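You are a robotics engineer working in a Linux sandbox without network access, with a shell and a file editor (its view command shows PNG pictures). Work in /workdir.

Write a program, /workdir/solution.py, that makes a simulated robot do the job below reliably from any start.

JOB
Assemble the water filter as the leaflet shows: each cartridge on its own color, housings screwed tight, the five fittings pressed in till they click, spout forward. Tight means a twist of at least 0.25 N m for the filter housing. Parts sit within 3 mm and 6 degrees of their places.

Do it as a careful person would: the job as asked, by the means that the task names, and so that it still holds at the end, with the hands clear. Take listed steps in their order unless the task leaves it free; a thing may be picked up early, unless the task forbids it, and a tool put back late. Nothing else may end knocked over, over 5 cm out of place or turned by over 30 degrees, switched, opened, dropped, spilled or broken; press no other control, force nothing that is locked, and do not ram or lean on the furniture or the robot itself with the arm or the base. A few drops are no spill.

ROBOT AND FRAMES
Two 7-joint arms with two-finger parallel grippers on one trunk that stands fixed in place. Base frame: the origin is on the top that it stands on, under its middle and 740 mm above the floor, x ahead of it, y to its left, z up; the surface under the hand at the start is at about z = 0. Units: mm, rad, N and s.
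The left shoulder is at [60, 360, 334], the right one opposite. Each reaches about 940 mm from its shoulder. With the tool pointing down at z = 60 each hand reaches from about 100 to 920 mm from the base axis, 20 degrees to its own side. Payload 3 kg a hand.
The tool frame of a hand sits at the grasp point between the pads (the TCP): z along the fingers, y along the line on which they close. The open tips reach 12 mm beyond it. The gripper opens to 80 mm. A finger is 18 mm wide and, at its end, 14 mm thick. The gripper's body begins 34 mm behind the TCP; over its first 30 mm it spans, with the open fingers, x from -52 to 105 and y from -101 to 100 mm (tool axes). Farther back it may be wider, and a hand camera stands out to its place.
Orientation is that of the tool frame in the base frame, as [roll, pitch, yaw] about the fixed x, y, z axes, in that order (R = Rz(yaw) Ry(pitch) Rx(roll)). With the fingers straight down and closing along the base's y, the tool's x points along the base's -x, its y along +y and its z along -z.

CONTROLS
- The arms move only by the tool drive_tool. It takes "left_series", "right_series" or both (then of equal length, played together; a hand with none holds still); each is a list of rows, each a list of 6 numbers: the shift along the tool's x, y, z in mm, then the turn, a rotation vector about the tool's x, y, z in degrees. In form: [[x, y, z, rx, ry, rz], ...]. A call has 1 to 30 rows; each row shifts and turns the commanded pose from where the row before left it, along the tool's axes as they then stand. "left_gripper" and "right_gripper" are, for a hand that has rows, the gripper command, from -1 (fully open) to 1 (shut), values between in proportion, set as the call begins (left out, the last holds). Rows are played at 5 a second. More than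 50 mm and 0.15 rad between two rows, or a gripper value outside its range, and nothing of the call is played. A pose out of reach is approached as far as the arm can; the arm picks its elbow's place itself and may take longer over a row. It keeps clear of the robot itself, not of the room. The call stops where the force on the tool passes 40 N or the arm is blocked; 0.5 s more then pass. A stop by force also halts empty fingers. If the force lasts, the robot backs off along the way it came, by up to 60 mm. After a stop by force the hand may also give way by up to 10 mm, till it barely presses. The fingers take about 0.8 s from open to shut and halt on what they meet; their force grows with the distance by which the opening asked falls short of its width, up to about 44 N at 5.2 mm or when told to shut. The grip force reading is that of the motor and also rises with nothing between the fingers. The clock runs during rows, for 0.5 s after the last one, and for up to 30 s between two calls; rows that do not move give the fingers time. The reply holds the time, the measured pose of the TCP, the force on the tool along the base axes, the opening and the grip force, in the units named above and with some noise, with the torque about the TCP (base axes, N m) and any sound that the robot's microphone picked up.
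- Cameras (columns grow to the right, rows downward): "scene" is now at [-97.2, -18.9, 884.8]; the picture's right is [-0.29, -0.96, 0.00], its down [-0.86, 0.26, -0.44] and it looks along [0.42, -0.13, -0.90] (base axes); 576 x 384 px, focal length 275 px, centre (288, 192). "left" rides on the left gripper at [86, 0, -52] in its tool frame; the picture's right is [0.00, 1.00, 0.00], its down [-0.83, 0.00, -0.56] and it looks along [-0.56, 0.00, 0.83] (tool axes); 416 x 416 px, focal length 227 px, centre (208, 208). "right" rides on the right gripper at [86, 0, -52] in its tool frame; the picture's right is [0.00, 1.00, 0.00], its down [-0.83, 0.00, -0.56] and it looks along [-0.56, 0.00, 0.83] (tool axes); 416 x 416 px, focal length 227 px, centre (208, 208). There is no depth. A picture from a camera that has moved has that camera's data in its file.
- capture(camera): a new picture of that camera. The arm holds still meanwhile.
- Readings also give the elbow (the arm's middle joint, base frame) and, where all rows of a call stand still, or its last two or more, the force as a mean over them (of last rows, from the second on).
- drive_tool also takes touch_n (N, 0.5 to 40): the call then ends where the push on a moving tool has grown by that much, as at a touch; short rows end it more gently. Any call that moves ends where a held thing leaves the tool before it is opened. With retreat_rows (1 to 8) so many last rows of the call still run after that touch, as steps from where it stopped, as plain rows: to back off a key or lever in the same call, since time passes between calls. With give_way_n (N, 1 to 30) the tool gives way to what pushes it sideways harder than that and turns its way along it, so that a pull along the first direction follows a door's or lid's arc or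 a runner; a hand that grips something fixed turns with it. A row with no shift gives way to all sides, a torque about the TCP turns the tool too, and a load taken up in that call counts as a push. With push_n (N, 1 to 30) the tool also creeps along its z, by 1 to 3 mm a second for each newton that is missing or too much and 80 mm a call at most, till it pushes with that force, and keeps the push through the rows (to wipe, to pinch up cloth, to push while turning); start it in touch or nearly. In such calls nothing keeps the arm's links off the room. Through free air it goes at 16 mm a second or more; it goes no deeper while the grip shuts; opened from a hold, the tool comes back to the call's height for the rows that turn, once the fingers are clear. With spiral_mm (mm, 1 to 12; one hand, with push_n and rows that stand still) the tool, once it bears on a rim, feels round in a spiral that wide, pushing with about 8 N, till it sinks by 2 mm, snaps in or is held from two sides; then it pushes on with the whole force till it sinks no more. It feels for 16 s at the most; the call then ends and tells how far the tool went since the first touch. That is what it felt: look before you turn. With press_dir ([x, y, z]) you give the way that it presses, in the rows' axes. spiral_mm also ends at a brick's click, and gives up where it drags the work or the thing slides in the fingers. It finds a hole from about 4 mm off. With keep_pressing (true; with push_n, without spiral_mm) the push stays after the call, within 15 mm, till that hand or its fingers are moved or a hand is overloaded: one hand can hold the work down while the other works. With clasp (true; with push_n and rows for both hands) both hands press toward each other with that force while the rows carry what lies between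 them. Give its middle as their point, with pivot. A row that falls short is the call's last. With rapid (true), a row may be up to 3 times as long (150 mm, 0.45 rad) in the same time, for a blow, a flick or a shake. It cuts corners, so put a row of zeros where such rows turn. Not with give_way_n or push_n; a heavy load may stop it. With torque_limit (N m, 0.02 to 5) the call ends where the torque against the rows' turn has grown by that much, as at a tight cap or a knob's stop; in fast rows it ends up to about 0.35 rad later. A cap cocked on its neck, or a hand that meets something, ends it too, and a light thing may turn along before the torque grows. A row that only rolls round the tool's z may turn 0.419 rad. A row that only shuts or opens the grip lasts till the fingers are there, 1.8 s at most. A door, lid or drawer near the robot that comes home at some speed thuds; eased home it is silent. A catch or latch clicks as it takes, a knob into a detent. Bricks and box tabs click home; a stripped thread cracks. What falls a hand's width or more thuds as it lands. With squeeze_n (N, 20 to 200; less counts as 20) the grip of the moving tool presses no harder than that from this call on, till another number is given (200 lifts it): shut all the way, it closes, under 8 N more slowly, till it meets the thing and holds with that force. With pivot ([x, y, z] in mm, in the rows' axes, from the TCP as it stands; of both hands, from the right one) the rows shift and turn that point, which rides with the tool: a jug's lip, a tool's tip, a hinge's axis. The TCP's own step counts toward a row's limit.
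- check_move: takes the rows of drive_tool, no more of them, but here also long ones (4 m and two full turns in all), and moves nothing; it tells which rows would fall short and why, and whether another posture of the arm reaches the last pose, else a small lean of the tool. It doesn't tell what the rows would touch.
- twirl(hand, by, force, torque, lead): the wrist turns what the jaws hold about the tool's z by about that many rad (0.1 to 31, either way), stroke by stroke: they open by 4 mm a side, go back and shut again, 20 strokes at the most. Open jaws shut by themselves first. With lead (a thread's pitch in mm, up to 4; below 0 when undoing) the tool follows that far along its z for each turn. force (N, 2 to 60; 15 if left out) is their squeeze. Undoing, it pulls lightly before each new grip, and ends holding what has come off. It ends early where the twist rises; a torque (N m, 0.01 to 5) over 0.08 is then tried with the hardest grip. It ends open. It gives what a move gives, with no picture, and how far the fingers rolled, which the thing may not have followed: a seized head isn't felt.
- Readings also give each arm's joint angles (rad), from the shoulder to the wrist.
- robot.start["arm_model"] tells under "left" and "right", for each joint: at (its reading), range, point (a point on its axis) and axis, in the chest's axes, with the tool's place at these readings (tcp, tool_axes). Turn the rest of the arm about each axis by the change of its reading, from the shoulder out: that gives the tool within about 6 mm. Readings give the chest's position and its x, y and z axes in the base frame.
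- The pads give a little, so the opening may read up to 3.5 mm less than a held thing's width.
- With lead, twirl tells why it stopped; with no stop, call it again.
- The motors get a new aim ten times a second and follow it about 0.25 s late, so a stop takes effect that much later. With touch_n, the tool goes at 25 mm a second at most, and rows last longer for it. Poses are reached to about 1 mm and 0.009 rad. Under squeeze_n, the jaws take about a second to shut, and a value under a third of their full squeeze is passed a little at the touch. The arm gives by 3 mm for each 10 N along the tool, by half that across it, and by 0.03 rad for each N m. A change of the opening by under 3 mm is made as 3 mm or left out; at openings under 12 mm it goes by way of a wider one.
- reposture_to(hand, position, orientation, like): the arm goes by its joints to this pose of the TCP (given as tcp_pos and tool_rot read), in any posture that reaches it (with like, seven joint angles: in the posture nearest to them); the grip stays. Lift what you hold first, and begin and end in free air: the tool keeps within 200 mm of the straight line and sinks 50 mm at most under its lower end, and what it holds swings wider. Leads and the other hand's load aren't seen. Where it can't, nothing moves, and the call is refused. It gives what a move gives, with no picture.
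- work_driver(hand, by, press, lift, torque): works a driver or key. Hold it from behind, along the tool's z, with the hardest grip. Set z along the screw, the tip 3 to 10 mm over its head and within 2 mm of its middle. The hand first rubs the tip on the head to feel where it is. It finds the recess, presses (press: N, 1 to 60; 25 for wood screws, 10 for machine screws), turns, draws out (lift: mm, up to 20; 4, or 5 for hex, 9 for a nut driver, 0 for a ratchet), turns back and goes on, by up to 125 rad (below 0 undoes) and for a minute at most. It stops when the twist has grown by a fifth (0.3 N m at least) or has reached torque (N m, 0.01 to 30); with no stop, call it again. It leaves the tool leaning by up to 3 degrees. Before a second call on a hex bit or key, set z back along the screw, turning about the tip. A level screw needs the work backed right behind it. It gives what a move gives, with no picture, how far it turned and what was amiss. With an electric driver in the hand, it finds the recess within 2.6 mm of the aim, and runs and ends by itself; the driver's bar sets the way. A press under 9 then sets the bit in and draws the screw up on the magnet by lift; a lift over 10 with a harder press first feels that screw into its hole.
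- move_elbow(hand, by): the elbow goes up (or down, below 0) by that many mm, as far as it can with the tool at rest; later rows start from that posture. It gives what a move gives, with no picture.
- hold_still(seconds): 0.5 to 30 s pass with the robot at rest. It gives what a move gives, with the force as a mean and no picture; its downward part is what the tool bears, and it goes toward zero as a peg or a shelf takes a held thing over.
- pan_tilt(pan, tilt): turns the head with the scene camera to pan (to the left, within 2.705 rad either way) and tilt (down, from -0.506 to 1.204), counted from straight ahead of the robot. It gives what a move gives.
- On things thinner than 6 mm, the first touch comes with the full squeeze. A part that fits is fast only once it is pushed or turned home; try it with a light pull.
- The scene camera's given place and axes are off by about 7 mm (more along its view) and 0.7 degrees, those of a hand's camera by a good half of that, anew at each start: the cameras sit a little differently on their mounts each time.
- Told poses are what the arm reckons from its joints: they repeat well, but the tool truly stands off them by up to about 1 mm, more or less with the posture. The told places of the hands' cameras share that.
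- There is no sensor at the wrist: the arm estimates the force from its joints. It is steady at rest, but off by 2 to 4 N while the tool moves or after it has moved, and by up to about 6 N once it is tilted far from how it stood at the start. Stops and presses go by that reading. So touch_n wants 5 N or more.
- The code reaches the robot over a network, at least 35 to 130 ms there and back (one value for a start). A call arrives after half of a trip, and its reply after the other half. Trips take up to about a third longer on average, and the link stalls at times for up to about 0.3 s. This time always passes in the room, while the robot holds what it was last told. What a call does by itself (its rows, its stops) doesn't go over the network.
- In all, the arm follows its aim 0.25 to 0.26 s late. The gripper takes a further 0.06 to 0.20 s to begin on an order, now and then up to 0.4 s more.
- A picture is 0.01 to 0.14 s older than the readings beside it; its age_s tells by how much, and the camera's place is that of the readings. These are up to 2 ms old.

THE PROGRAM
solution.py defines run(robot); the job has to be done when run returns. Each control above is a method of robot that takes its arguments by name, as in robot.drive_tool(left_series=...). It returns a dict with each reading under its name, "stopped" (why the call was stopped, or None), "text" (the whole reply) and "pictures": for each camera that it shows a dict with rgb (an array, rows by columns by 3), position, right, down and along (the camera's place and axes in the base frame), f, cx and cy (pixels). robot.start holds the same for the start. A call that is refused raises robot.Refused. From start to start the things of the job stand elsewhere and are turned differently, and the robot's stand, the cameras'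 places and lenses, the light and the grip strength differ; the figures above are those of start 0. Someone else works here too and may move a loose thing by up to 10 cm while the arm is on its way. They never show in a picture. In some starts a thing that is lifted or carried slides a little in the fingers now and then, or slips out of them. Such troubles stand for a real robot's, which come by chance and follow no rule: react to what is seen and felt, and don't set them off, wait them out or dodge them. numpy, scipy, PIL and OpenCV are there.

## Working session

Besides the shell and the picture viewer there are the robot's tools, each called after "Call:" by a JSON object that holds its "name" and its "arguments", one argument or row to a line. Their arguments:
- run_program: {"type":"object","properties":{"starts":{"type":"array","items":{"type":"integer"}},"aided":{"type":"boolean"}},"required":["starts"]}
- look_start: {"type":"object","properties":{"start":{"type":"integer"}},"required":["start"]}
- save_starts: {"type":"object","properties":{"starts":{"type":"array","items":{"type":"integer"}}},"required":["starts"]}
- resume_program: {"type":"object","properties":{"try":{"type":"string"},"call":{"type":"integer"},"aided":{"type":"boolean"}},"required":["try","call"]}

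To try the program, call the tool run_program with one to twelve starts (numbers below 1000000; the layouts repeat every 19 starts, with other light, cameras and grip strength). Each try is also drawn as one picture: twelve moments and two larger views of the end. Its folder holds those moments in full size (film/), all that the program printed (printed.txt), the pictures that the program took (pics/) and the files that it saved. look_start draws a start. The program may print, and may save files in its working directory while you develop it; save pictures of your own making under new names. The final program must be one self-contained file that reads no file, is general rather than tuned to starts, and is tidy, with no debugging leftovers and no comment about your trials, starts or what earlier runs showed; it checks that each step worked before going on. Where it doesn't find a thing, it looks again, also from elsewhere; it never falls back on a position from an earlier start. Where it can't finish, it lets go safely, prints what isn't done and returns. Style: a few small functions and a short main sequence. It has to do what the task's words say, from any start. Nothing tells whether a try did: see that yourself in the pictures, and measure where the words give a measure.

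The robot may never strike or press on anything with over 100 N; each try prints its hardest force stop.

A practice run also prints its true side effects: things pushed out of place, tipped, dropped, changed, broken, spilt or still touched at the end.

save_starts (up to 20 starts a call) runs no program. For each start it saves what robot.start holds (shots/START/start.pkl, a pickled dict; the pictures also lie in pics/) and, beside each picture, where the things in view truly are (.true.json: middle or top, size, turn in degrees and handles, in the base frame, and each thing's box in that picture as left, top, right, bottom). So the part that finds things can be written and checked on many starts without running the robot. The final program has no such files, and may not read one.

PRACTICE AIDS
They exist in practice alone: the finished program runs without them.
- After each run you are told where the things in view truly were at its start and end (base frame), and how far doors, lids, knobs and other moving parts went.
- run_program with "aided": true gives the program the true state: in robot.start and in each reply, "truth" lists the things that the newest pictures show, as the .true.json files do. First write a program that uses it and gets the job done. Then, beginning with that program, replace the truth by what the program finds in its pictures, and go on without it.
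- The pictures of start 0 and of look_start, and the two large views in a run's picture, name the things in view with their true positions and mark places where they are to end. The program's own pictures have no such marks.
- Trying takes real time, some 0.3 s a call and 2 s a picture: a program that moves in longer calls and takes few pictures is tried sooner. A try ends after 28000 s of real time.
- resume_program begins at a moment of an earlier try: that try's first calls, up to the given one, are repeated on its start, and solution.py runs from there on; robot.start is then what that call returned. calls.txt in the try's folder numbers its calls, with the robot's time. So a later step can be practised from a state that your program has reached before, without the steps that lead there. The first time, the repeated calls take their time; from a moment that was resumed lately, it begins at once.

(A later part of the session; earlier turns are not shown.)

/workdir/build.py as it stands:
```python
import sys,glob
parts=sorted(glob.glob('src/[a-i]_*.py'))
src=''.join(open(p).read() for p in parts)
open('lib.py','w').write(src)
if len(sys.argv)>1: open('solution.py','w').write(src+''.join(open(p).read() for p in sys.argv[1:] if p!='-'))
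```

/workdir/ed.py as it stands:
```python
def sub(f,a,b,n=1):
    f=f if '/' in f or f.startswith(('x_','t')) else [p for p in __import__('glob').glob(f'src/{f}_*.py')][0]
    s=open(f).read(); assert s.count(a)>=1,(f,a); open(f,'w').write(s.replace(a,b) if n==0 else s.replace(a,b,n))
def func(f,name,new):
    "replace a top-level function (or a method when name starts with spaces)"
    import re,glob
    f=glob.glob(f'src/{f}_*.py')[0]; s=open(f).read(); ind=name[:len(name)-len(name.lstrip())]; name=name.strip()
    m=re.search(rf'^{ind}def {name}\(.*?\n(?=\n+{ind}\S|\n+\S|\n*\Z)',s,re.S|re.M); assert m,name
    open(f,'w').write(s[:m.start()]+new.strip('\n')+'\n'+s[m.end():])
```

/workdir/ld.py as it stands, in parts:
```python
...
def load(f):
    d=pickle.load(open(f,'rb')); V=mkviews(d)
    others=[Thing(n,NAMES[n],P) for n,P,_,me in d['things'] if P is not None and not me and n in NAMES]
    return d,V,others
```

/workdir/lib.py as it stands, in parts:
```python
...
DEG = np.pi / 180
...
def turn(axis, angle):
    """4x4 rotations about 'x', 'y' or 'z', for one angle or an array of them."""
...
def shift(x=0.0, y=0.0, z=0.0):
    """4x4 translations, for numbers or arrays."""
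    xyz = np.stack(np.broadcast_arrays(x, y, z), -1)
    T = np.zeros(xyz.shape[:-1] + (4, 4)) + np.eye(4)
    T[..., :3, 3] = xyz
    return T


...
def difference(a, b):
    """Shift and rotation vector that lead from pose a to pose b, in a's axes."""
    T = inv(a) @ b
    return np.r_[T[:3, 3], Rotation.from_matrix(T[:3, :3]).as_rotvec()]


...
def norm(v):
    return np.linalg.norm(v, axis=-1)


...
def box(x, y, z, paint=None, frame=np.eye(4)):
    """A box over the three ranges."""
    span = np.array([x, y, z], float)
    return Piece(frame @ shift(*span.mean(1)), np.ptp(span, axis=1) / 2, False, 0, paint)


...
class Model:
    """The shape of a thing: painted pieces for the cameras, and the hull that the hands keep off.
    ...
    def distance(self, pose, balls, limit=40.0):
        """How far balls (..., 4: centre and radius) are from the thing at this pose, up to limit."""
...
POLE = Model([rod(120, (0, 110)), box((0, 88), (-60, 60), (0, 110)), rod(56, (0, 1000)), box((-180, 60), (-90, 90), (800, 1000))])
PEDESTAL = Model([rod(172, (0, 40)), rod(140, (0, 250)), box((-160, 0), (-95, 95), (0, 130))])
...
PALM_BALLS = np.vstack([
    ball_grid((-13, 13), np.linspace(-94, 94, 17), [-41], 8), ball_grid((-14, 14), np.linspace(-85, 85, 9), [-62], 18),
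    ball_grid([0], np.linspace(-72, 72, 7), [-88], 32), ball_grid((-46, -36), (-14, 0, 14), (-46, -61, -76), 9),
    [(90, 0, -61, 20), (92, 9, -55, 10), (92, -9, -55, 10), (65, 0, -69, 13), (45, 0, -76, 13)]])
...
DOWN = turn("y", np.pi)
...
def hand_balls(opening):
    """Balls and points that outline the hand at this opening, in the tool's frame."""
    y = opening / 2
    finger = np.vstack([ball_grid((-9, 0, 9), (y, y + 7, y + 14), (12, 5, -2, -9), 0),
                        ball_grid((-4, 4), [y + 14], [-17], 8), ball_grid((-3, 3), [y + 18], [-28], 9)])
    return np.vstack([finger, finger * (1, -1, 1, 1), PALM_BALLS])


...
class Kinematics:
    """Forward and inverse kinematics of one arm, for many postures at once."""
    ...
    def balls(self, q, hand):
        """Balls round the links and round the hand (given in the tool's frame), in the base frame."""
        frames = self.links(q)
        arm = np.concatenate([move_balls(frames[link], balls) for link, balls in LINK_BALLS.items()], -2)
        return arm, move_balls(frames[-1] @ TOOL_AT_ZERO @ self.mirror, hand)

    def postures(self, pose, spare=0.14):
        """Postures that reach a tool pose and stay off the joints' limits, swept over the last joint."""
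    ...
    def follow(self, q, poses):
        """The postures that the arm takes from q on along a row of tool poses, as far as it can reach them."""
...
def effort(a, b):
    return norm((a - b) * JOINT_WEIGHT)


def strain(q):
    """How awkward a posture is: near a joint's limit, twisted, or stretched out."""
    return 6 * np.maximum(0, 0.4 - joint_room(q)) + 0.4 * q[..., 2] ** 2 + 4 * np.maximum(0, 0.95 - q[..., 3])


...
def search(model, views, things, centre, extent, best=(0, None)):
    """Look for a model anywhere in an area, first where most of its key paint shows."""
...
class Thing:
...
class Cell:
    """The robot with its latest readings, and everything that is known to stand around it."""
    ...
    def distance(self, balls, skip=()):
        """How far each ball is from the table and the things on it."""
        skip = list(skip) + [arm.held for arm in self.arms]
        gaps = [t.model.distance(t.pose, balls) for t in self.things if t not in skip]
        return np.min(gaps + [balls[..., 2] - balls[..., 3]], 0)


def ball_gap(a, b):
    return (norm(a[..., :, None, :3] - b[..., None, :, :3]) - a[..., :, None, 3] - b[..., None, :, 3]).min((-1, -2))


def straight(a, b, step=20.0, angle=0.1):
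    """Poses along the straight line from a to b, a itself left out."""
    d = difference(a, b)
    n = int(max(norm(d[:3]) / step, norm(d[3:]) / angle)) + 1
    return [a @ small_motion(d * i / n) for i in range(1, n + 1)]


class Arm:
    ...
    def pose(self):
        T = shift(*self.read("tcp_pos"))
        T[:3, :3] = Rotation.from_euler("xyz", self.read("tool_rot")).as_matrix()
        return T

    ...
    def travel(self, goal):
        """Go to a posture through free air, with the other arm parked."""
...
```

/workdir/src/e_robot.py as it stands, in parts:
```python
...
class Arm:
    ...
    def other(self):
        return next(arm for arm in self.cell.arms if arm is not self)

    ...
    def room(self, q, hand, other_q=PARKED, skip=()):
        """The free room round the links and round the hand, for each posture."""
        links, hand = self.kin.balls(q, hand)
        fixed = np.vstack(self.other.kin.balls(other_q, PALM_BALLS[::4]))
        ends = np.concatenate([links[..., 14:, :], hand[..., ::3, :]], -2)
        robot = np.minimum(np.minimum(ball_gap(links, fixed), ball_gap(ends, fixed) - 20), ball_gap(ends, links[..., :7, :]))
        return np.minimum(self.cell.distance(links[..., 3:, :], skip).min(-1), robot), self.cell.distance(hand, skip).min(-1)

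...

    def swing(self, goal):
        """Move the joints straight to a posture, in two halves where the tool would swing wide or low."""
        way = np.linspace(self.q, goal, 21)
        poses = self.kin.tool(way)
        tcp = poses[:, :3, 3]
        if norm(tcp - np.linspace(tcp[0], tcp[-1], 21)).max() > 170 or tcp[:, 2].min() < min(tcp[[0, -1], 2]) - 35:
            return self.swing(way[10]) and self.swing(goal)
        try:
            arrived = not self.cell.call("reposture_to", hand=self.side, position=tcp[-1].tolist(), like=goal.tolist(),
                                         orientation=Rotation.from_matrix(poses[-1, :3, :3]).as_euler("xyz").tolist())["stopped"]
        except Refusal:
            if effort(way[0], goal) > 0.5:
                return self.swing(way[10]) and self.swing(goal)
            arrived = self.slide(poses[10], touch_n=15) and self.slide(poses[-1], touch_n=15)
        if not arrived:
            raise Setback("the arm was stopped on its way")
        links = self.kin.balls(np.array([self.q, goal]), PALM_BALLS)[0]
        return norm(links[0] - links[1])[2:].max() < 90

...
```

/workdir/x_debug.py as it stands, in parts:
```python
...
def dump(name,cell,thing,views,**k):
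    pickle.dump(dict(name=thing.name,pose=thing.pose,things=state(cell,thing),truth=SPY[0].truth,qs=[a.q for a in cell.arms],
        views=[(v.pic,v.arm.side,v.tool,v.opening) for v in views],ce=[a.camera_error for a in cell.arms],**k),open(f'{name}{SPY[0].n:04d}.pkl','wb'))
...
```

```bash
cd /workdir && grep -n -B6 "met something" runs/012_start1/out.txt | cut -c1-220 | head -70; sed -n 1,5p runs/012_start1/calls.txt | cut -c1-300
```

```text
141-  #380 reposture_to REFUSED it found no way there; nothing moved
142-  #381 reposture_to REFUSED it found no way there; nothing moved
143-  #382 reposture_to REFUSED it found no way there; nothing moved
144- #387 see inlet elbow 0.62 at [ 220. -292.   19.] lean 90 hd -14 err [ 0.3 -1.4 -0. ] tilt 90 yaw 256 
145-#387 t942 MOVE inlet elbow: left tilt -90 w34/10 cost 0.8,3.8,0.0 rise 70,40 -> None [430. 519.  19.] lean 90
146- #391 refit inlet elbow 0.61>0.63 by [-0.2 -1.3  0. ] 0.0deg; at [ 220. -294.   19.] lean 90 hd -14 err [ 0.1 -2.7 -0. ] tilt 90 yaw 256
147:  #395 SETBACK the hand met something on its way down
148:inlet elbow: the hand met something on its way down
--
184- #545 survey inlet elbow 0.61 [ 220. -292.   19.] lean 90 
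185- #545 survey filter spout 0.57 [ 294. -239.   74.] lean 2 
186- #554 see inlet elbow 0.64 at [ 221. -292.   19.] lean 90 hd -15 err [ 0.5 -1.5 -0. ] tilt 90 yaw 256 
187-#554 t1278 MOVE inlet elbow: right tilt 90 w34/10 cost 0.8,4.0,0.3 rise 40,40 -> None [ 540. -257.    9.] lean 90
188-  #561 reposture_to REFUSED it found no way there; nothing moved
189- #563 refit inlet elbow 0.26>0.56 by [-0.7  2.6  0. ] 0.0deg; at [ 220. -290.   19.] lean 90 hd -15 err [-0.2  1.1 -0. ] tilt 90 yaw 256
190:  #566 SETBACK the hand met something on its way down
191:inlet elbow: the hand met something on its way down
--
198-  #591 reposture_to REFUSED it found no way there; nothing moved
199-  #594 reposture_to REFUSED it found no way there; nothing moved
200-  #595 reposture_to REFUSED it found no way there; nothing moved
201- #600 see inlet elbow 0.68 at [ 221. -292.   19.] lean 90 hd -15 err [ 0.5 -1.3 -0. ] tilt 90 yaw 256 
202-#600 t1376 MOVE inlet elbow: left tilt -90 w34/10 cost 0.8,6.3,0.1 rise 70,40 -> None [432. 522.  19.] lean 90
203- #604 refit inlet elbow 0.62>0.64 by [-0. -1.  0.] 0.0deg; at [ 220. -293.   19.] lean 90 hd -15 err [ 0.5 -2.3 -0. ] tilt 90 yaw 256
204:  #608 SETBACK the hand met something on its way down
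205:inlet elbow: the hand met something on its way down
--
214-#638 t1459 MOVE inlet elbow: right tilt 90 w34/10 cost 0.8,6.2,0.0 rise 40,40 -> None [ 530. -240.    9.] lean 90
215-  #644 reposture_to REFUSED it found no way there; nothing moved
216-  #645 reposture_to REFUSED it found no way there; nothing moved
217-  #646 reposture_to REFUSED it found no way there; nothing moved
218-  #648 reposture_to REFUSED it found no way there; nothing moved
219- #650 refit inlet elbow 0.29>0.65 by [-0.5  2.1  0. ] 0.0deg; at [ 220. -290.   19.] lean 90 hd -14 err [-0.3  0.7 -0. ] tilt 90 yaw 256
220:  #655 SETBACK the hand met something on its way down
221:inlet elbow: the hand met something on its way down
--
225- #672 survey filter spout 0.56 [ 294. -239.   74.] lean 2 
226-  #677 reposture_to REFUSED it found no way there; nothing moved
227-  #678 reposture_to REFUSED it found no way there; nothing moved
228- #683 see inlet elbow 0.65 at [ 220. -292.   19.] lean 90 hd -14 err [ 0.4 -1.3 -0. ] tilt 90 yaw 256 
229-#683 t1560 MOVE inlet elbow: left tilt -90 w34/10 cost 0.8,8.9,0.1 rise 70,40 -> None [432. 521.  19.] lean 90
230- #687 refit inlet elbow 0.63>0.67 by [-0.2 -1.4  0. ] 0.0deg; at [ 220. -294.   19.] lean 90 hd -14 err [ 0.2 -2.8 -0. ] tilt 90 yaw 256
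231:  #691 SETBACK the hand met something on its way down
232:inlet elbow: the hand met something on its way down
--
238-  #715 reposture_to REFUSED it found no way there; nothing moved
239-  #716 reposture_to REFUSED it found no way there; nothing moved
240- #721 see inlet elbow 0.67 at [ 220. -292.   19.] lean 90 hd -14 err [ 0.4 -1.3 -0. ] tilt 90 yaw 256 
241-#721 t1643 MOVE inlet elbow: right tilt 90 w34/10 cost 0.8,8.7,0.0 rise 40,40 -> None [ 530. -240.    9.] lean 90
242-  #729 reposture_to REFUSED it found no way there; nothing moved
243- #731 refit inlet elbow 0.34>0.50 by [-0.3  2.4  0. ] 0.0deg; at [ 220. -290.   19.] lean 90 hd -14 err [ 0.1  1.1 -0. ] tilt 90 yaw 256
244:  #734 SETBACK the hand met something on its way down
245:inlet elbow: the hand met something on its way down
1 3.8 s reposture_to
2 6.3 s reposture_to
3 6.3 s capture
4 8.5 s reposture_to
5 8.6 s capture
```

```bash
cd /workdir && grep -rh "check_move" --include=*.py . | head; grep -rh -i "fall short\|falls short\|would" runs/*/printed.txt | head -10 | cut -c1-400
```

```text
            if name!='check_move' and (extra or VERBOSE[0] and name!='reposture_to'): print('  #%d t%.0f %s'%(s.n,s.t,name[:5]),h[0],np.array(r[h+'_tcp_pos']),'F',np.array(r[h+'_ft_force']).round(),'op',r[h+'_opening'],' '.join(extra)[:260])
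            if name!='check_move' and (extra or VERBOSE[0] and name!='reposture_to'): print('  #%d t%.0f %s'%(s.n,s.t,name[:5]),h[0],np.array(r[h+'_tcp_pos']),'F',np.array(r[h+'_ft_force']).round(),'op',r[h+'_opening'],' '.join(extra)[:260])
```

```bash
cd /workdir && cat > x_cm.py <<'EOF'

import pickle
def run(robot):
    cell=Cell(robot); out=[]
    cell.all.append(Thing('unseen', Model([box((150, 760), (-700, 700), (0, 140)), box((480, 760), (-450, 450), (0, 262))]),shift()))
    arm=cell.arms[0]
    T=shift(330,-200,250)@DOWN
    q=arm.kin.postures(T); q=q[strain(q).argmin()]; arm.travel(q)
    for goal in (shift(60,-360,200)@DOWN, shift(60,0,200)@DOWN, shift(60,360,200)@DOWN, shift(330,-200,-100)@DOWN):
        poses=[arm.pose]+straight(arm.pose,goal,norm(goal[:3,3]-arm.pose[:3,3])/19.5)
        rows=[(difference(a,b)/(1,1,1,DEG,DEG,DEG)).tolist() for a,b in zip(poses,poses[1:])]
        r=robot.check_move(left_series=rows)
        print({k:v for k,v in r.items() if k not in('pictures',)})
EOF
python3 build.py x_cm.py
```

```text
(no output)
```

Call:
{"name": "run_program", "arguments": {
  "starts": [1],
  "aided": true
}}

```text
start 1: the program ran to its end; ended at 9 s after 7 calls; force stops 0; side effects: none; picture: runs/013_start1/film.png
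truly, at the start (base frame, mm): sediment cartridge middle [475.0, 475.0, 49.0], turned 33.0 degrees; carbon cartridge middle [490.0, 173.0, 39.0], turned 129.0 degrees; seal ring middle [251.0, 405.0, 21.0], turned -86.0 degrees; mineral cartridge middle [344.0, 480.0, 49.0], turned 50.0 degrees; filter housing middle [415.0, 35.0, 29.0], turned 164.0 degrees; filter housing middle [518.0, -129.0, 37.0], turned -88.0 degrees; filter housing middle [442.0, -314.0, 33.0], turned -80.0 degrees; inlet elbow middle [220.0, -291.0, 19.0], turned 166.0 degrees; pressure gauge middle [177.0, -41.0, 18.0], turned -128.0 degrees; flush stopper middle [334.0, -324.0, 9.0], turned -133.0 degrees; tap knob middle [404.0, -94.0, 26.0], turned 40.0 degrees; filter spout middle [294.0, -240.0, 74.0], turned -90.0 degrees; water filter leaflet middle [639.0, 161.0, 133.0], turned -89.0 degrees; gray rib board middle [349.0, 502.0, 9.0], turned -86.0 degrees; gray peg board middle [355.0, -155.0, 13.0], turned -90.0 degrees; red t-shirt middle [852.0, -188.0, 22.0], its own corners (two of the hem, then the upper outer ends) [[801.0, -195.0, 5.0], [820.0, -186.0, 2.0], [890.0, -245.0, 1.0], [768.0, -110.0, 1.0]], the middle of its top edge [900.0, -144.0, 2.0], 23% lying open
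truly, at the end (base frame, mm): sediment cartridge middle [475.0, 475.0, 49.0], turned 33.0 degrees; seal ring middle [245.0, 494.0, 21.0], turned -86.0 degrees; carbon cartridge middle [490.0, 173.0, 39.0], turned 129.0 degrees; seal ring middle [251.0, 405.0, 21.0], turned -86.0 degrees; mineral cartridge middle [344.0, 480.0, 49.0], turned 50.0 degrees; filter housing middle [415.0, 35.0, 29.0], turned 164.0 degrees; filter housing middle [518.0, -129.0, 37.0], turned -88.0 degrees; filter housing middle [442.0, -314.0, 33.0], turned -80.0 degrees; inlet elbow middle [220.0, -291.0, 19.0], turned 166.0 degrees; pressure gauge middle [177.0, -41.0, 18.0], turned -128.0 degrees; flush stopper middle [334.0, -324.0, 9.0], turned -133.0 degrees; tap knob middle [404.0, -94.0, 26.0], turned 40.0 degrees; filter spout middle [294.0, -240.0, 74.0], turned -90.0 degrees; gray peg board middle [355.0, -155.0, 13.0], turned -90.0 degrees; filter base middle [305.0, 150.0, 32.0], turned -90.0 degrees
0, 42.0]}, {'name': 'filter spout', 'centre': [294.0, -240.0, 74.0], 'size': [19.0, 66.0, 122.0], 'yaw': -90.0, 'tilt': 2, 'foot_top_z': [12.0, 136.0]}, {'name': 'gray peg board', 'centre': [355.0, -155.0, 13.0], 'size': [280.0, 330.0, 26.0], 'yaw': -90.0, 'tilt': 0, 'foot_top_z': [0.0, 26.0]}, {'name': 'filter base', 'centre': [305.0, 150.0, 32.0], 'size': [260.0, 136.0, 63.0], 'yaw': -90.0, 'tilt': 0, 'foot_top_z': [0.0, 63.0]}]}
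{'stopped': None, 'text': 'every row is in reach', 'every row is in reach': '', 'truth': [{'name': 'sediment cartridge', 'centre': [475.0, 475.0, 49.0], 'size': [38.0, 38.0, 78.0], 'yaw': 33.0, 'tilt': 0, 'foot_top_z': [10.0, 88.0]}, {'name': 'carbon cartridge', 'centre': [490.0, 173.0, 39.0], 'size': [38.0, 38.0, 78.0], 'yaw': 129.0, 'tilt': 0, 'foot_top_z': [0.0, 78.0]}, {'name': 'seal ring', 'centre': [251.0, 405.0, 21.0], 'size': [59.0, 58.0, 5.0], 'yaw': -86.0, 'tilt': 0, 'foot_top_z': [18.0, 23.0]}, {'name': 'mineral cartridge', 'centre': [344.0, 480.0, 49.0], 'size': [38.0, 38.0, 78.0], 'yaw': 50.0, 'tilt': 0, 'foot_top_z': [10.0, 88.0]}, {'name': 'filter housing', 'centre': [415.0, 35.0, 29.0], 'size': [57.0, 57.0, 105.0], 'yaw': 164.0, 'tilt': 90, 'foot_top_z': [-4.0, 61.0]}, {'name': 'filter housing', 'centre': [518.0, -129.0, 37.0], 'size': [57.0, 57.0, 105.0], 'yaw': -88.0, 'tilt': 89, 'foot_top_z': [2.0, 73.0]}, {'name': 'filter housing', 'centre': [442.0, -314.0, 33.0], 'size': [57.0, 57.0, 105.0], 'yaw': -80.0, 'tilt': 99, 'foot_top_z': [-9.0, 75.0]}, {'name': 'inlet elbow', 'centre': [220.0, -291.0, 19.0], 'size': [34.0, 18.0, 41.0], 'yaw': 166.0, 'tilt': 90, 'foot_top_z': [9.0, 28.0]}, {'name': 'pressure gauge', 'centre': [177.0, -41.0, 18.0], 'size': [38.0, 38.0, 35.0], 'yaw': -128.0, 'tilt': 0, 'foot_top_z': [0.0, 35.0]}, {'name': 'flush stopper', 'centre': [334.0, -324.0, 9.0], 'size': [22.0, 22.0, 32.0], 'yaw': -133.0, 'tilt': 83, 'foot_top_z': [-8.0, 27.0]}, {'name': 'tap knob', 'centre': [404.0, -94.0, 26.0], 'size': [30.0, 30.0, 32.0], 'yaw': 40.0, 'tilt': 0, 'foot_top_z': [10.0, 42.0]}, {'name': 'filter spout', 'centre': [294.0, -240.0, 74.0], 'size': [19.0, 66.0, 122.0], 'yaw': -90.0, 'tilt': 2, 'foot_top_z': [12.0, 136.0]}, {'name': 'gray peg board',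 'centre': [355.0, -155.0, 13.0], 'size': [280.0, 330.0, 26.0], 'yaw': -90.0, 'tilt': 0, 'foot_top_z': [0.0, 26.0]}, {'name': 'filter base', 'centre': [305.0, 150.0, 32.0], 'size': [260.0, 136.0, 63.0], 'yaw': -90.0, 'tilt': 0, 'foot_top_z': [0.0, 63.0]}]}
```

```bash
cd /workdir && sed "s/, 'truth'.*//" runs/013_start1/printed.txt | cut -c1-900
```

```text
{'stopped': None, 'text': 'left hand would fall short: row 11, 12, 13, 14, 15, 16, 17, 18, 19, 20 (row 11: the arm would meet the other arm; short by 11.0 mm and 0.0 rad; no clear posture reaches the last pose from here)', 'left hand would fall short': 'row 11, 12, 13, 14, 15, 16, 17, 18, 19, 20 (row 11: the arm would meet the other arm; short by 11.0 mm and 0.0 rad; no clear posture reaches the last pose from here)'
{'stopped': None, 'text': "left hand would fall short: row 19, 20 (row 19: the arm would meet the robot's body; short by 17.0 mm and 0.0 rad; no clear posture reaches the last pose from here; it does with the tool turned by [-0.367, 0.367, 0.0] rad about the base axes)", 'left hand would fall short': "row 19, 20 (row 19: the arm would meet the robot's body; short by 17.0 mm and 0.0 rad; no clear posture reaches the last pose from here; it does with the tool turned by [-0.367, 0.367, 0.0] rad about the base axes)"
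{'stopped': None, 'text': 'left hand would fall short: row 13, 14, 15, 16, 17, 18, 19, 20 (row 13: joint 2, 4 at its end (1 is at the shoulder); short by 17.0 mm and 0.0 rad; no clear posture reaches the last pose from here)', 'left hand would fall short': 'row 13, 14, 15, 16, 17, 18, 19, 20 (row 13: joint 2, 4 at its end (1 is at the shoulder); short by 17.0 mm and 0.0 rad; no clear posture reaches the last pose from here)'
{'stopped': None, 'text': 'every row is in reach', 'every row is in reach': ''
```

```bash
cd /workdir && cat > x_cm.py <<'EOF'

import pickle,time
def run(robot):
    cell=Cell(robot); out=[]; rng=np.random.default_rng(int(time.time()*1000)%100000)
    cell.all.append(Thing('unseen', Model([box((150, 760), (-700, 700), (0, 140)), box((480, 760), (-450, 450), (0, 262))]),shift()))
    for arm in cell.arms:
      n=0
      for _ in range(4000):
        if n>=45: break
        c=np.array([(60,360),(60,-360),(0,0)][rng.choice(3,p=[.42,.42,.16])]); a=rng.uniform(-1.5,1.5); r=rng.uniform(130,330)
        tilt=rng.choice([0,0,20,45,60,75,90])*DEG
        T=shift(c[0]+r*np.cos(a),c[1]+r*np.sin(a),rng.uniform(165,230))@turn('z',rng.uniform(0,6.3))@turn('y',tilt)@DOWN
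        q=arm.kin.postures(T,.2)
        if not len(q): continue
        q=q[strain(q).argmin()]
        if min(arm.room(q,hand_balls(80)))<15: continue
        try: arm.travel(q)
        except Setback as e: print(e); continue
        n+=1
        d=np.r_[c-arm.pose[:2,3],0]; d/=norm(d)
        for v in ((0,0,-200),d*200,d*140+(0,0,-140),d*60+(0,0,-190)):
            poses=[arm.pose]+straight(arm.pose,shift(*v)@arm.pose,norm(np.array(v))/19.5)
            rows=[(difference(a,b)/(1,1,1,DEG,DEG,DEG)).tolist() for a,b in zip(poses,poses[1:])]
            r=robot.check_move(**{arm.side+'_series':rows})
            out.append(dict(side=arm.side,q=arm.q,other=arm.other.q,poses=poses,text=r['text']))
        pickle.dump(out,open('cm.pkl','wb'))
    print(len(out))
EOF
sed -i 's/^    def swing(self, goal):/    def swing(self, goal, depth=0):/' src/e_robot.py
python3 - <<'EOF'
from ed import *
sub('e','''            if effort(way[0], goal) > 0.5:
                return self.swing(way[10]) and self.swing(goal)
''','''            if depth > 2: raise
            if effort(way[0], goal) > 0.5:
                return self.swing(way[10], depth + 1) and self.swing(goal, depth + 1)
''')
EOF
python3 build.py x_cm.py
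```

```text
(no output)
```

Call:
{"name": "run_program", "arguments": {
  "starts": [2,5],
  "aided": true
}}

```text
start 2: the program ran to its end; ended at 569 s after 542 calls; force stops 0; side effects: none; picture: runs/014_start2/film.png
truly, at the start (base frame, mm): sediment cartridge middle [350.0, 454.0, 49.0], turned -162.0 degrees; carbon cartridge middle [435.0, 241.0, 39.0], turned 82.0 degrees; mineral cartridge middle [306.0, 541.0, 49.0], turned 50.0 degrees; filter housing middle [494.0, -60.0, 38.0], turned -19.0 degrees; filter housing middle [408.0, -95.0, 39.0], turned -178.0 degrees; filter housing middle [462.0, -219.0, 39.0], turned -135.0 degrees; inlet elbow middle [149.0, -72.0, 9.0], turned 148.0 degrees; pressure gauge middle [155.0, -180.0, 18.0], turned -1.0 degrees; flush stopper middle [206.0, -81.0, 20.0], turned 127.0 degrees; tap knob middle [319.0, -293.0, 26.0], turned 42.0 degrees; filter spout middle [300.0, -250.0, 74.0], turned -90.0 degrees; water filter leaflet middle [645.0, 150.0, 133.0], turned -90.0 degrees; gray rib board middle [326.0, 499.0, 9.0], turned -82.0 degrees; red t-shirt middle [852.0, -188.0, 22.0], its own corners (two of the hem, then the upper outer ends) [[801.0, -194.0, 5.0], [820.0, -186.0, 2.0], [890.0, -245.0, 1.0], [768.0, -109.0, 1.0]], the middle of its top edge [900.0, -143.0, 2.0], 23% lying open; folded blue t-shirt middle [884.0, 175.0, 31.0], turned 91.0 degrees; folded blue t-shirt middle [885.0, 184.0, 10.0], turned 89.0 degrees
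truly, at the end (base frame, mm): seal ring middle [210.0, 574.0, 21.0], turned -82.0 degrees; sediment cartridge middle [350.0, 454.0, 49.0], turned -162.0 degrees; seal ring middle [222.0, 485.0, 21.0], turned -82.0 degrees; carbon cartridge middle [435.0, 241.0, 39.0], turned 82.0 degrees; seal ring middle [234.0, 396.0, 21.0], turned -82.0 degrees; mineral cartridge middle [306.0, 541.0, 49.0], turned 50.0 degrees; filter housing middle [494.0, -60.0, 38.0], turned -19.0 degrees; filter housing middle [408.0, -95.0, 39.0], turned -178.0 degrees; filter housing middle [462.0, -219.0, 39.0], turned -135.0 degrees; inlet elbow middle [149.0, -72.0, 9.0], turned 148.0 degrees; pressure gauge middle [155.0, -180.0, 18.0], turned -1.0 degrees; flush stopper middle [206.0, -81.0, 20.0], turned 127.0 degrees; filter spout middle [300.0, -250.0, 74.0], turned -90.0 degrees; filter base middle [305.0, 150.0, 32.0], turned -90.0 degrees; gray rib board middle [326.0, 499.0, 9.0], turned -82.0 degrees; water filter leaflet middle [645.0, 150.0, 133.0], turned -90.0 degrees
solution.py:919: UserWarning: Gimbal lock detected. Setting third angle to zero since it is not possible to uniquely determine all angles.
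  if all(self.swing(q) for q in self.route(goal)):
reposture_to was refused: it found no way there; nothing moved
360

start 5: the program ran to its end; ended at 526 s after 525 calls; force stops 0; side effects: none; picture: runs/014_start5/film.png
truly, at the start (base frame, mm): sediment cartridge middle [390.0, 460.0, 49.0], turned 41.0 degrees; carbon cartridge middle [380.0, 335.0, 49.0], turned 140.0 degrees; seal ring middle [219.0, 361.0, 21.0], turned -87.0 degrees; mineral cartridge middle [349.0, 581.0, 49.0], turned -20.0 degrees; filter housing middle [435.0, 173.0, 29.0], turned -173.0 degrees; filter housing middle [489.0, -171.0, 39.0], turned -159.0 degrees; filter housing middle [516.0, -273.0, 38.0], turned -67.0 degrees; inlet elbow middle [177.0, -126.0, 11.0], turned -109.0 degrees; pressure gauge middle [277.0, -293.0, 28.0], turned 64.0 degrees; flush stopper middle [218.0, -292.0, 20.0], turned -31.0 degrees; tap knob middle [410.0, -143.0, 26.0], turned -124.0 degrees; filter spout middle [296.0, -242.0, 74.0], turned -87.0 degrees; water filter leaflet middle [611.0, 224.0, 133.0], turned -91.0 degrees; gray rib board middle [320.0, 456.0, 9.0], turned -87.0 degrees; filter base middle [305.0, 150.0, 32.0], turned -90.0 degrees; gray peg board middle [353.0, -154.0, 13.0], turned -87.0 degrees
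truly, at the end (base frame, mm): sediment cartridge middle [390.0, 460.0, 49.0], turned 41.0 degrees; seal ring middle [215.0, 450.0, 21.0], turned -87.0 degrees; carbon cartridge middle [380.0, 335.0, 49.0], turned 140.0 degrees; seal ring middle [219.0, 361.0, 21.0], turned -87.0 degrees; mineral cartridge middle [349.0, 581.0, 49.0], turned -20.0 degrees; filter housing middle [435.0, 173.0, 29.0], turned -173.0 degrees; filter housing middle [489.0, -171.0, 39.0], turned -159.0 degrees; filter housing middle [516.0, -273.0, 38.0], turned -67.0 degrees; inlet elbow middle [177.0, -126.0, 11.0], turned -109.0 degrees; pressure gauge middle [277.0, -293.0, 28.0], turned 64.0 degrees; flush stopper middle [218.0, -292.0, 20.0], turned -31.0 degrees; tap knob middle [410.0, -143.0, 26.0], turned -124.0 degrees; filter spout middle [296.0, -242.0, 74.0], turned -87.0 degrees
solution.py:919: UserWarning: Gimbal lock detected. Setting third angle to zero since it is not possible to uniquely determine all angles.
  if all(self.swing(q) for q in self.route(goal)):
360
```

```bash
cd /workdir && cat > tcm.py <<'EOF'
from lib import *
import pickle,glob,re,collections
np.set_printoptions(precision=1,suppress=True,linewidth=200)
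D=[d for f in glob.glob('runs/014_start*/cm.pkl') for d in pickle.load(open(f,'rb'))]
S=[];C=collections.Counter()
for d in D:
    m=re.search(r'\(row (\d+): (.*?); short by ([\d.]+) mm and ([\d.]+)',d['text']); k=Kinematics(d['side'])
    P=d['poses']
    if m:
        row=int(m[1]); why=m[2]; short=float(m[3]); step=norm(P[1][:3,3]-P[0][:3,3])
    else: row=len(P); why='ok'; short=0
    C[re.sub(r'joint.*','joint',why)]+=1
    way=k.follow(d['q'],P[1:row+1])
    d.update(row=row,why=why,short=short,way=np.vstack([d['q'],way]),k=k)
print(C)
pickle.dump(D,open('v/cm.pkl','wb'))
EOF
python3 tcm.py; python3 - <<'EOF'
import pickle,re
from lib import *
D=pickle.load(open('v/cm.pkl','rb'))
import collections
print(collections.Counter((round(d['short'])) for d in D if 'body' in d['why']))
print([d['text'][-150:] for d in D if 'itself' in d['why']][:3])
EOF
```

```text
Counter({'ok': 359, "the arm would meet the robot's body": 225, 'the arm would meet the other arm': 101, 'joint': 33, 'the arm is stretched': 1, "the arm can't take that pose from this posture": 1})
Counter({10: 82, 4: 35, 5: 28, 7: 26, 9: 25, 6: 20, 8: 9})
[]
```

```bash
cd /workdir && cat > tcm2.py <<'EOF'
from lib import *
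import pickle
np.set_printoptions(precision=1,suppress=True,linewidth=200)
D=pickle.load(open('v/cm.pkl','rb'))
B=[('pole',POLE,shift()),('pL',PEDESTAL,shift(60,360)),('pR',PEDESTAL,shift(60,-360))]
rows=[]
for d in D:
    if 'body' not in d['why'] or len(d['way'])<=d['row']: continue
    f=1-d['short']/10.0; q=d['way'][d['row']-1]*(1-f)+d['way'][d['row']]*f
    L,H=d['k'].balls(q,hand_balls(80)); A=np.vstack([L[3:],H])
    g=np.array([m.distance(P,A,200) for _,m,P in B]); b,i=np.unravel_index(g.argmin(),g.shape)
    own=(B[b][0]=='pL')==(d['side']=='left') and b>0
    loc=A[i,:3]-B[b][2][:3,3]
    ends=np.vstack([L[14:],H]); sg=ball_gap(ends,L[:7])
    rows.append((('pole' if b==0 else 'own' if own else 'oth'),round(g.min()),'L%d'%(i+3) if i<len(L)-3 else 'H%s'%hand_balls(80)[i-len(L)+3][:3].astype(int),round(np.hypot(*loc[:2])),round(loc[2]),round(sg)))
for r in sorted(rows): print(*r,end=' | ')
EOF
python3 tcm2.py
```

```text
oth -19 L15 107 259 252 | oth -7 L18 109 265 247 | oth -6 H[ 14  85 -62] 81 206 246 | oth -5 H[ 14  85 -62] 83 200 246 | oth 0 H[-14  85 -62] 87 162 278 | oth 1 H[  9 -54  12] 72 166 262 | oth 3 L15 114 292 252 | oth 5 H[ 14 -85 -62] 114 143 250 | oth 6 H[ 13  94 -41] 84 167 256 | oth 6 H[-46  14 -46] 85 159 252 | oth 7 H[ 13 -94 -41] 107 141 256 | oth 9 H[  9 -47  12] 103 60 279 | oth 9 H[-14  85 -62] 98 180 253 | oth 11 H[  0 -72 -88] 113 207 253 | oth 11 H[-46  14 -46] 91 153 253 | oth 12 H[  0 -72 -88] 115 202 252 | oth 12 H[ 14  85 -62] 101 179 245 | oth 12 H[ 9 54 12] 83 165 278 | oth 12 H[-14  85 -62] 101 203 253 | oth 13 H[ 13  94 -41] 91 194 258 | oth 13 H[ 13  94 -41] 92 173 253 | oth 13 L15 140 262 253 | oth 15 H[ 13 -94 -41] 94 167 259 | oth 15 H[ 13 -94 -41] 94 175 266 | oth 15 H[ 90   0 -61] 105 255 274 | oth 16 H[ 13 -94 -41] 105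 55 259 | oth 16 H[ 90   0 -61] 106 159 275 | oth 16 H[-13  94 -41] 106 151 273 | oth 17 H[ 9 54 12] 107 139 280 | oth 17 L15 144 265 252 | oth 19 H[  0  72 -88] 122 185 250 | oth 19 L22 119 195 247 | oth 20 H[ -9 -40  12] 97 151 279 | oth 20 H[ 9 47 12] 91 166 274 | oth 20 H[ 90   0 -61] 110 165 252 | oth 21 H[ 14  85 -62] 110 174 246 | oth 22 H[  9 -40  12] 93 167 279 | oth 22 H[ 13 -94 -41] 122 128 257 | oth 22 H[ 14  85 -62] 111 175 246 | oth 22 H[-46 -14 -46] 102 154 253 | oth 23 H[  0  72 -88] 125 184 251 | oth 23 H[ 14 -85 -62] 112 186 250 | oth 23 H[-13 -94 -41] 111 59 249 | oth 24 H[  0 -47  12] 110 48 280 | oth 24 H[ 14 -85 -62] 113 131 253 | oth 24 H[ 9 40 12] 110 47 269 | oth 24 H[ 9 54 12] 95 164 278 | oth 24 H[-14  85 -62] 112 163 253 | oth 24 H[-14  85 -62] 113 156 278 | oth 25 H[ 0 54 12] 109 51 270 | oth 25 H[-13 -94 -41] 121 137 267 | oth 26 H[  0 -72 -88] 128 165 255 | oth 26 H[-14  85 -62] 115 172 253 | oth 28 H[ 13  94 -41] 106 151 259 | oth 28 H[ 13  94 -41] 107 127 259 | oth 28 H[ 14  85 -62] 117 168 250 | oth 28 H[-14  85 -62] 116 172 253 | oth 29 H[  0 -72 -88] 131 141 256 | oth 29 H[ 9 40 12] 100 158 271 | oth 29 H[ 90   0 -61] 119 204 275 | oth 30 H[  0 -72 -88] 132 186 252 | oth 30 H[  9 -54  12] 101 154 262 | oth 30 H[ 14 -85 -62] 119 160 253 | oth 31 H[ 13  94 -41] 110 125 255 | oth 31 H[ 13 -94 -41] 109 114 246 | oth 31 H[ 14  85 -62] 120 142 252 | oth 31 H[ 9 54 12] 101 152 270 | oth 31 H[ 90   0 -61] 122 224 276 | oth 32 H[ 14  85 -62] 120 172 255 | oth 32 H[ 90   0 -61] 123 197 274 | oth 33 H[ 13  94 -41] 111 104 256 | oth 33 H[ 9 40 12] 104 100 271 | oth 35 H[  0  72 -88] 137 146 253 | oth 35 H[  9 -47  12] 106 149 280 | oth 36 H[  9 -54  12] 107 107 278 | own -13 H[ 9 54 12] 56 232 30 | own -12 H[-13  94 -41] 94 105 136 | own -11 H[ 13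  94 -41] 67 239 -1 | own -10 L22 152 96 165 | own -9 H[  9 -54  12] 61 224 1 | own -8 H[  0 -54  12] 91 121 112 | own -8 H[  9 -54  12] 62 219 -18 | own -8 H[ -9 -40  12] 61 209 57 | own -6 H[  9 -54  12] 63 212 59 | own -5 H[-13  94 -41] 72 168 84 | own -4 H[  9 -54  12] 66 223 36 | own -3 H[ -9 -47  12] 67 202 71 | own -1 H[ -9 -40  12] 69 165 83 | own -1 H[ -9 -40  12] 69 214 59 | own 0 H[  9 -47  12] 70 172 74 | own 0 H[  9 -54  12] 70 167 12 | own 2 H[ 13  94 -41] 80 188 41 | own 2 H[ 13  94 -41] 81 204 16 | own 3 H[ 13 -94 -41] 82 217 17 | own 4 H[ 13  94 -41] 82 246 3 | own 8 H[ 9 54 12] 95 41 91 | own 9 H[ -9 -40  12] 95 140 97 | own 9 H[-14  85 -62] 97 159 103 | own 12 H[ 90   0 -61] 109 112 51 | own 16 H[ 13 -94 -41] 95 183 43 | own 17 H[ 13 -94 -41] 95 241 20 | own 17 H[ 9 54 12] 88 218 -23 | own 18 H[ 90   0 -61] 108 238 20 | own 20 H[ 9 54 12] 90 215 -4 | own 20 H[-9 54 12] 102 76 109 | own 21 H[ -9 -54  12] 92 152 112 | own 21 H[ 13  94 -41] 100 194 43 | own 21 H[ 13 -94 -41] 100 84 84 | own 22 H[  9 -40  12] 92 168 49 | own 22 H[ 13  94 -41] 100 159 79 | own 23 H[ 13  94 -41] 101 257 14 | own 24 H[  9 -40  12] 110 105 3 | own 24 H[  9 -47  12] 95 150 48 | own 24 H[  9 -54  12] 95 171 50 | own 25 H[  0 -40  12] 108 53 127 | own 25 H[  9 -54  12] 95 137 52 | own 26 H[  9 -54  12] 97 133 119 | own 26 H[ -9 -40  12] 97 85 148 | own 27 H[ -9 -54  12] 97 97 145 | own 28 H[  9 -40  12] 99 158 60 | own 28 H[  9 -54  12] 98 138 89 | own 28 H[ 13  94 -41] 107 154 86 | own 29 H[ 13 -94 -41] 107 155 52 | own 29 H[ 90   0 -61] 120 194 106 | own 30 H[  9 -54  12] 100 170 77 | own 31 H[  9 -40  12] 101 95 90 | own 31 H[ 13 -94 -41] 109 224 21 | own 33 H[ 9 40 12] 103 189 -16 | own 34 H[ 9 54 12] 104 155 96 | own 35 H[  9 -40  12] 106 117 81 | own 35 H[  9 -54  12] 105 91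 112 | own 55 L18 176 242 17 | own 56 L13 149 302 16 | own 61 L13 142 319 7 | own 65 L15 190 277 20 | own 65 L15 193 255 36 | own 87 H[  0  72 -88] 182 291 24 | own 93 H[  0  72 -88] 191 282 23 | own 103 H[  0  72 -88] 206 257 28 | pole -56 L15 30 424 207 | pole -54 L15 31 437 204 | pole -51 L16 28 380 148 | pole -50 L15 36 304 200 | pole -48 L18 29 350 109 | pole -47 H[-13 -94 -41] 52 54 275 | pole -46 H[-14  85 -62] 60 59 253 | pole -38 H[ 9 54 12] 50 67 214 | pole -38 H[ 90   0 -61] 10 281 149 | pole -32 L9 55 450 277 | pole -31 H[ 13  82 -41] 5 253 249 | pole -31 L15 54 309 157 | pole -30 L7 54 444 -37 | pole -28 L18 49 234 148 | pole -25 H[  9 -47  12] 2 214 132 | pole -21 L6 62 330 24 | pole -19 H[-13  94 -41] 16 136 254 | pole -19 L10 67 502 278 | pole -16 L18 62 436 166 | pole -12 H[  4 -54 -17] 24 209 262 | pole -11 H[ -9 -40  12] 39 99 274 | pole -9 H[-14  42 -62] 98 118 160 | pole 0 L6 85 445 254 | pole 3 L6 88 479 253 | pole 5 L6 90 494 263 | pole 11 L19 165 120 279 | pole 16 L13 82 343 246 | pole 17 L6 101 470 254 | pole 24 L6 108 474 254 | pole 24 L6 109 539 145 | pole 68 L9 157 557 30 | pole 81 L9 170 559 26 | 
```

```bash
cd /workdir && cat > tcm3.py <<'EOF'
from lib import *
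import pickle
np.set_printoptions(precision=1,suppress=True,linewidth=200)
D=pickle.load(open('v/cm.pkl','rb'))
rows=[];okself=[]
for d in D:
    ko=Kinematics('left' if d['side']=='right' else 'right'); F=np.vstack(ko.balls(d['other'],PALM_BALLS[::4]))
    w=d['way'][:d['row']]; L,H=d['k'].balls(w,hand_balls(80)); ends=np.concatenate([L[:,14:],H[:,::3]],1); okself.append(ball_gap(ends,L[:,:7]).min())
    if 'other arm' not in d['why'] or len(d['way'])<=d['row']: continue
    f=1-d['short']/10.0; q=d['way'][d['row']-1]*(1-f)+d['way'][d['row']]*f
    L,H=d['k'].balls(q,hand_balls(80)); A=np.vstack([L,H])
    g=norm(A[:,None,:3]-F[None,:,:3])-A[:,None,3]-F[None,:,3]; i,j=np.unravel_index(g.argmin(),g.shape)
    gp=min(PEDESTAL.distance(shift(60,y),A[3:],200).min() for y in(360,-360))
    rows.append((round(g.min()),'L%d'%i if i<len(L) else 'H','F%d'%j,'z%d'%A[i,2],'p%d'%gp))
for r in sorted(rows): print(*r,end=' | ')
print(); print(np.sort(okself)[:60])
EOF
python3 tcm3.py; python3 - <<'EOF'
import pickle,numpy as np
R=pickle.load(open('/workdir/v/refusals.pkl','rb'))
ok=[r for r in R if r['ok']]
for k in('self','oth','body'): print(k,np.sort([round(r[k]) for r in ok])[:40])
EOF
```

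```text
-28 L15 F0 z363 p-9 | -26 L15 F0 z323 p-1 | -18 L15 F0 z389 p4 | -7 L15 F0 z327 p-3 | -7 L15 F0 z395 p1 | -1 H F0 z284 p4 | 0 H F0 z290 p2 | 0 L15 F0 z337 p-4 | 0 L15 F0 z360 p-6 | 0 L15 F0 z413 p-3 | 1 H F0 z301 p18 | 1 H F0 z308 p3 | 2 H F0 z291 p13 | 2 H F0 z331 p35 | 3 H F0 z307 p15 | 3 L22 F0 z308 p-8 | 4 H F0 z298 p35 | 4 H F0 z305 p20 | 5 H F0 z336 p17 | 5 L15 F0 z364 p36 | 5 L18 F0 z386 p51 | 6 H F0 z301 p-4 | 7 H F0 z295 p-7 | 7 H F0 z305 p11 | 7 L15 F0 z330 p27 | 8 H F0 z283 p16 | 8 H F0 z287 p11 | 8 L15 F2 z427 p23 | 8 L18 F0 z343 p-1 | 9 H F0 z316 p12 | 9 H F0 z328 p14 | 9 H F1 z317 p16 | 9 L15 F0 z385 p2 | 9 L15 F0 z390 p0 | 10 L15 F0 z386 p0 | 11 L15 F0 z360 p-7 | 11 L15 F0 z389 p-8 | 11 L18 F0 z260 p0 | 12 H F0 z299 p11 | 12 H F0 z303 p35 | 12 L22 F0 z322 p34 | 13 H F0 z266 p3 | 13 L15 F0 z326 p8 | 14 H F0 z305 p25 | 14 L22 F0 z286 p-11 | 14 L22 F1 z312 p23 | 15 H F0 z279 p-10 | 15 H F1 z280 p5 | 15 H F1 z313 p26 | 15 L15 F0 z327 p-5 | 15 L20 F0 z342 p-10 | 16 H F0 z260 p8 | 16 H F0 z267 p-2 | 16 L15 F0 z346 p0 | 18 H F1 z299 p-4 | 18 H F1 z315 p50 | 18 L15 F0 z324 p-1 | 18 L22 F0 z303 p-13 | 18 L22 F0 z334 p-9 | 19 H F1 z277 p24 | 19 L15 F0 z336 p-4 | 19 L15 F0 z393 p-2 | 19 L15 F1 z400 p41 | 20 H F1 z270 p-3 | 20 H F1 z291 p13 | 20 L21 F0 z336 p11 | 21 H F0 z260 p-5 | 21 L15 F0 z303 p0 | 22 H F1 z289 p45 | 22 L15 F0 z381 p-3 | 22 L15 F0 z387 p31 | 22 L22 F0 z319 p-10 | 24 H F0 z259 p-14 | 24 H F0 z292 p0 | 24 H F0 z307 p-2 | 24 L22 F1 z332 p0 | 24 L22 F1 z336 p38 | 25 H F1 z271 p-4 | 25 H F1 z294 p-2 | 25 L15 F0 z369 p0 | 25 L15 F0 z399 p-9 | 25 L15 F0 z406 p-20 | 26 H F0 z298 p-2 | 26 L22 F1 z329 p0 | 27 H F1 z278 p39 | 27 L22 F1 z334 p0 | 28 H F0 z255 p-9 | 29 H F0 z255 p-13 | 29 L15 F0 z306 p29 | 29 L15 F0 z363 p-6 | 30 H F0 z296 p0 | 30 H F1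 z316 p19 | 30 L15 F0 z304 p-4 | 31 L22 F0 z303 p-4 | 31 L22 F1 z285 p-9 | 33 H F1 z260 p-4 | 35 L15 F0 z328 p-3 | 36 H F1 z250 p-12 | 41 H F0 z227 p0 | 44 H F1 z242 p-12 | 50 H F1 z230 p1 | 
[-25.1 -18.2  -9.4  -6.   -5.4  -5.   -0.4   0.2   1.1   2.4   3.    3.1   3.8   4.5   4.5   6.1   6.5   8.5   8.8   9.4   9.8  11.8  12.9  13.1  13.1  13.4  15.1  16.5  17.4  18.5  19.   19.1  19.3
  20.2  20.2  21.1  22.1  22.2  22.7  23.   24.   24.8  24.8  26.9  27.4  27.5  27.9  28.   30.5  30.7  31.6  31.8  32.3  32.4  32.9  34.4  34.6  35.6  35.7  36.1]
self [35 41 47 49 50 51 51 51 51 52 52 53 53 55 55 58 59 59 59 60 60 62 62 63
 63 63 63 65 66 68 69 69 69 72 72 74 76 77 77 78]
oth [31 36 38 38 38 39 39 41 42 42 42 43 43 43 43 43 43 43 43 43 43 43 44 44
 44 44 45 45 45 45 45 45 45 45 46 46 46 46 46 46]
body [ 3 11 13 19 19 20 21 21 22 22 23 23 23 23 23 23 24 24 24 24 24 24 24 24
 24 24 24 25 25 25 25 25 25 25 26 26 26 27 27 27]
```

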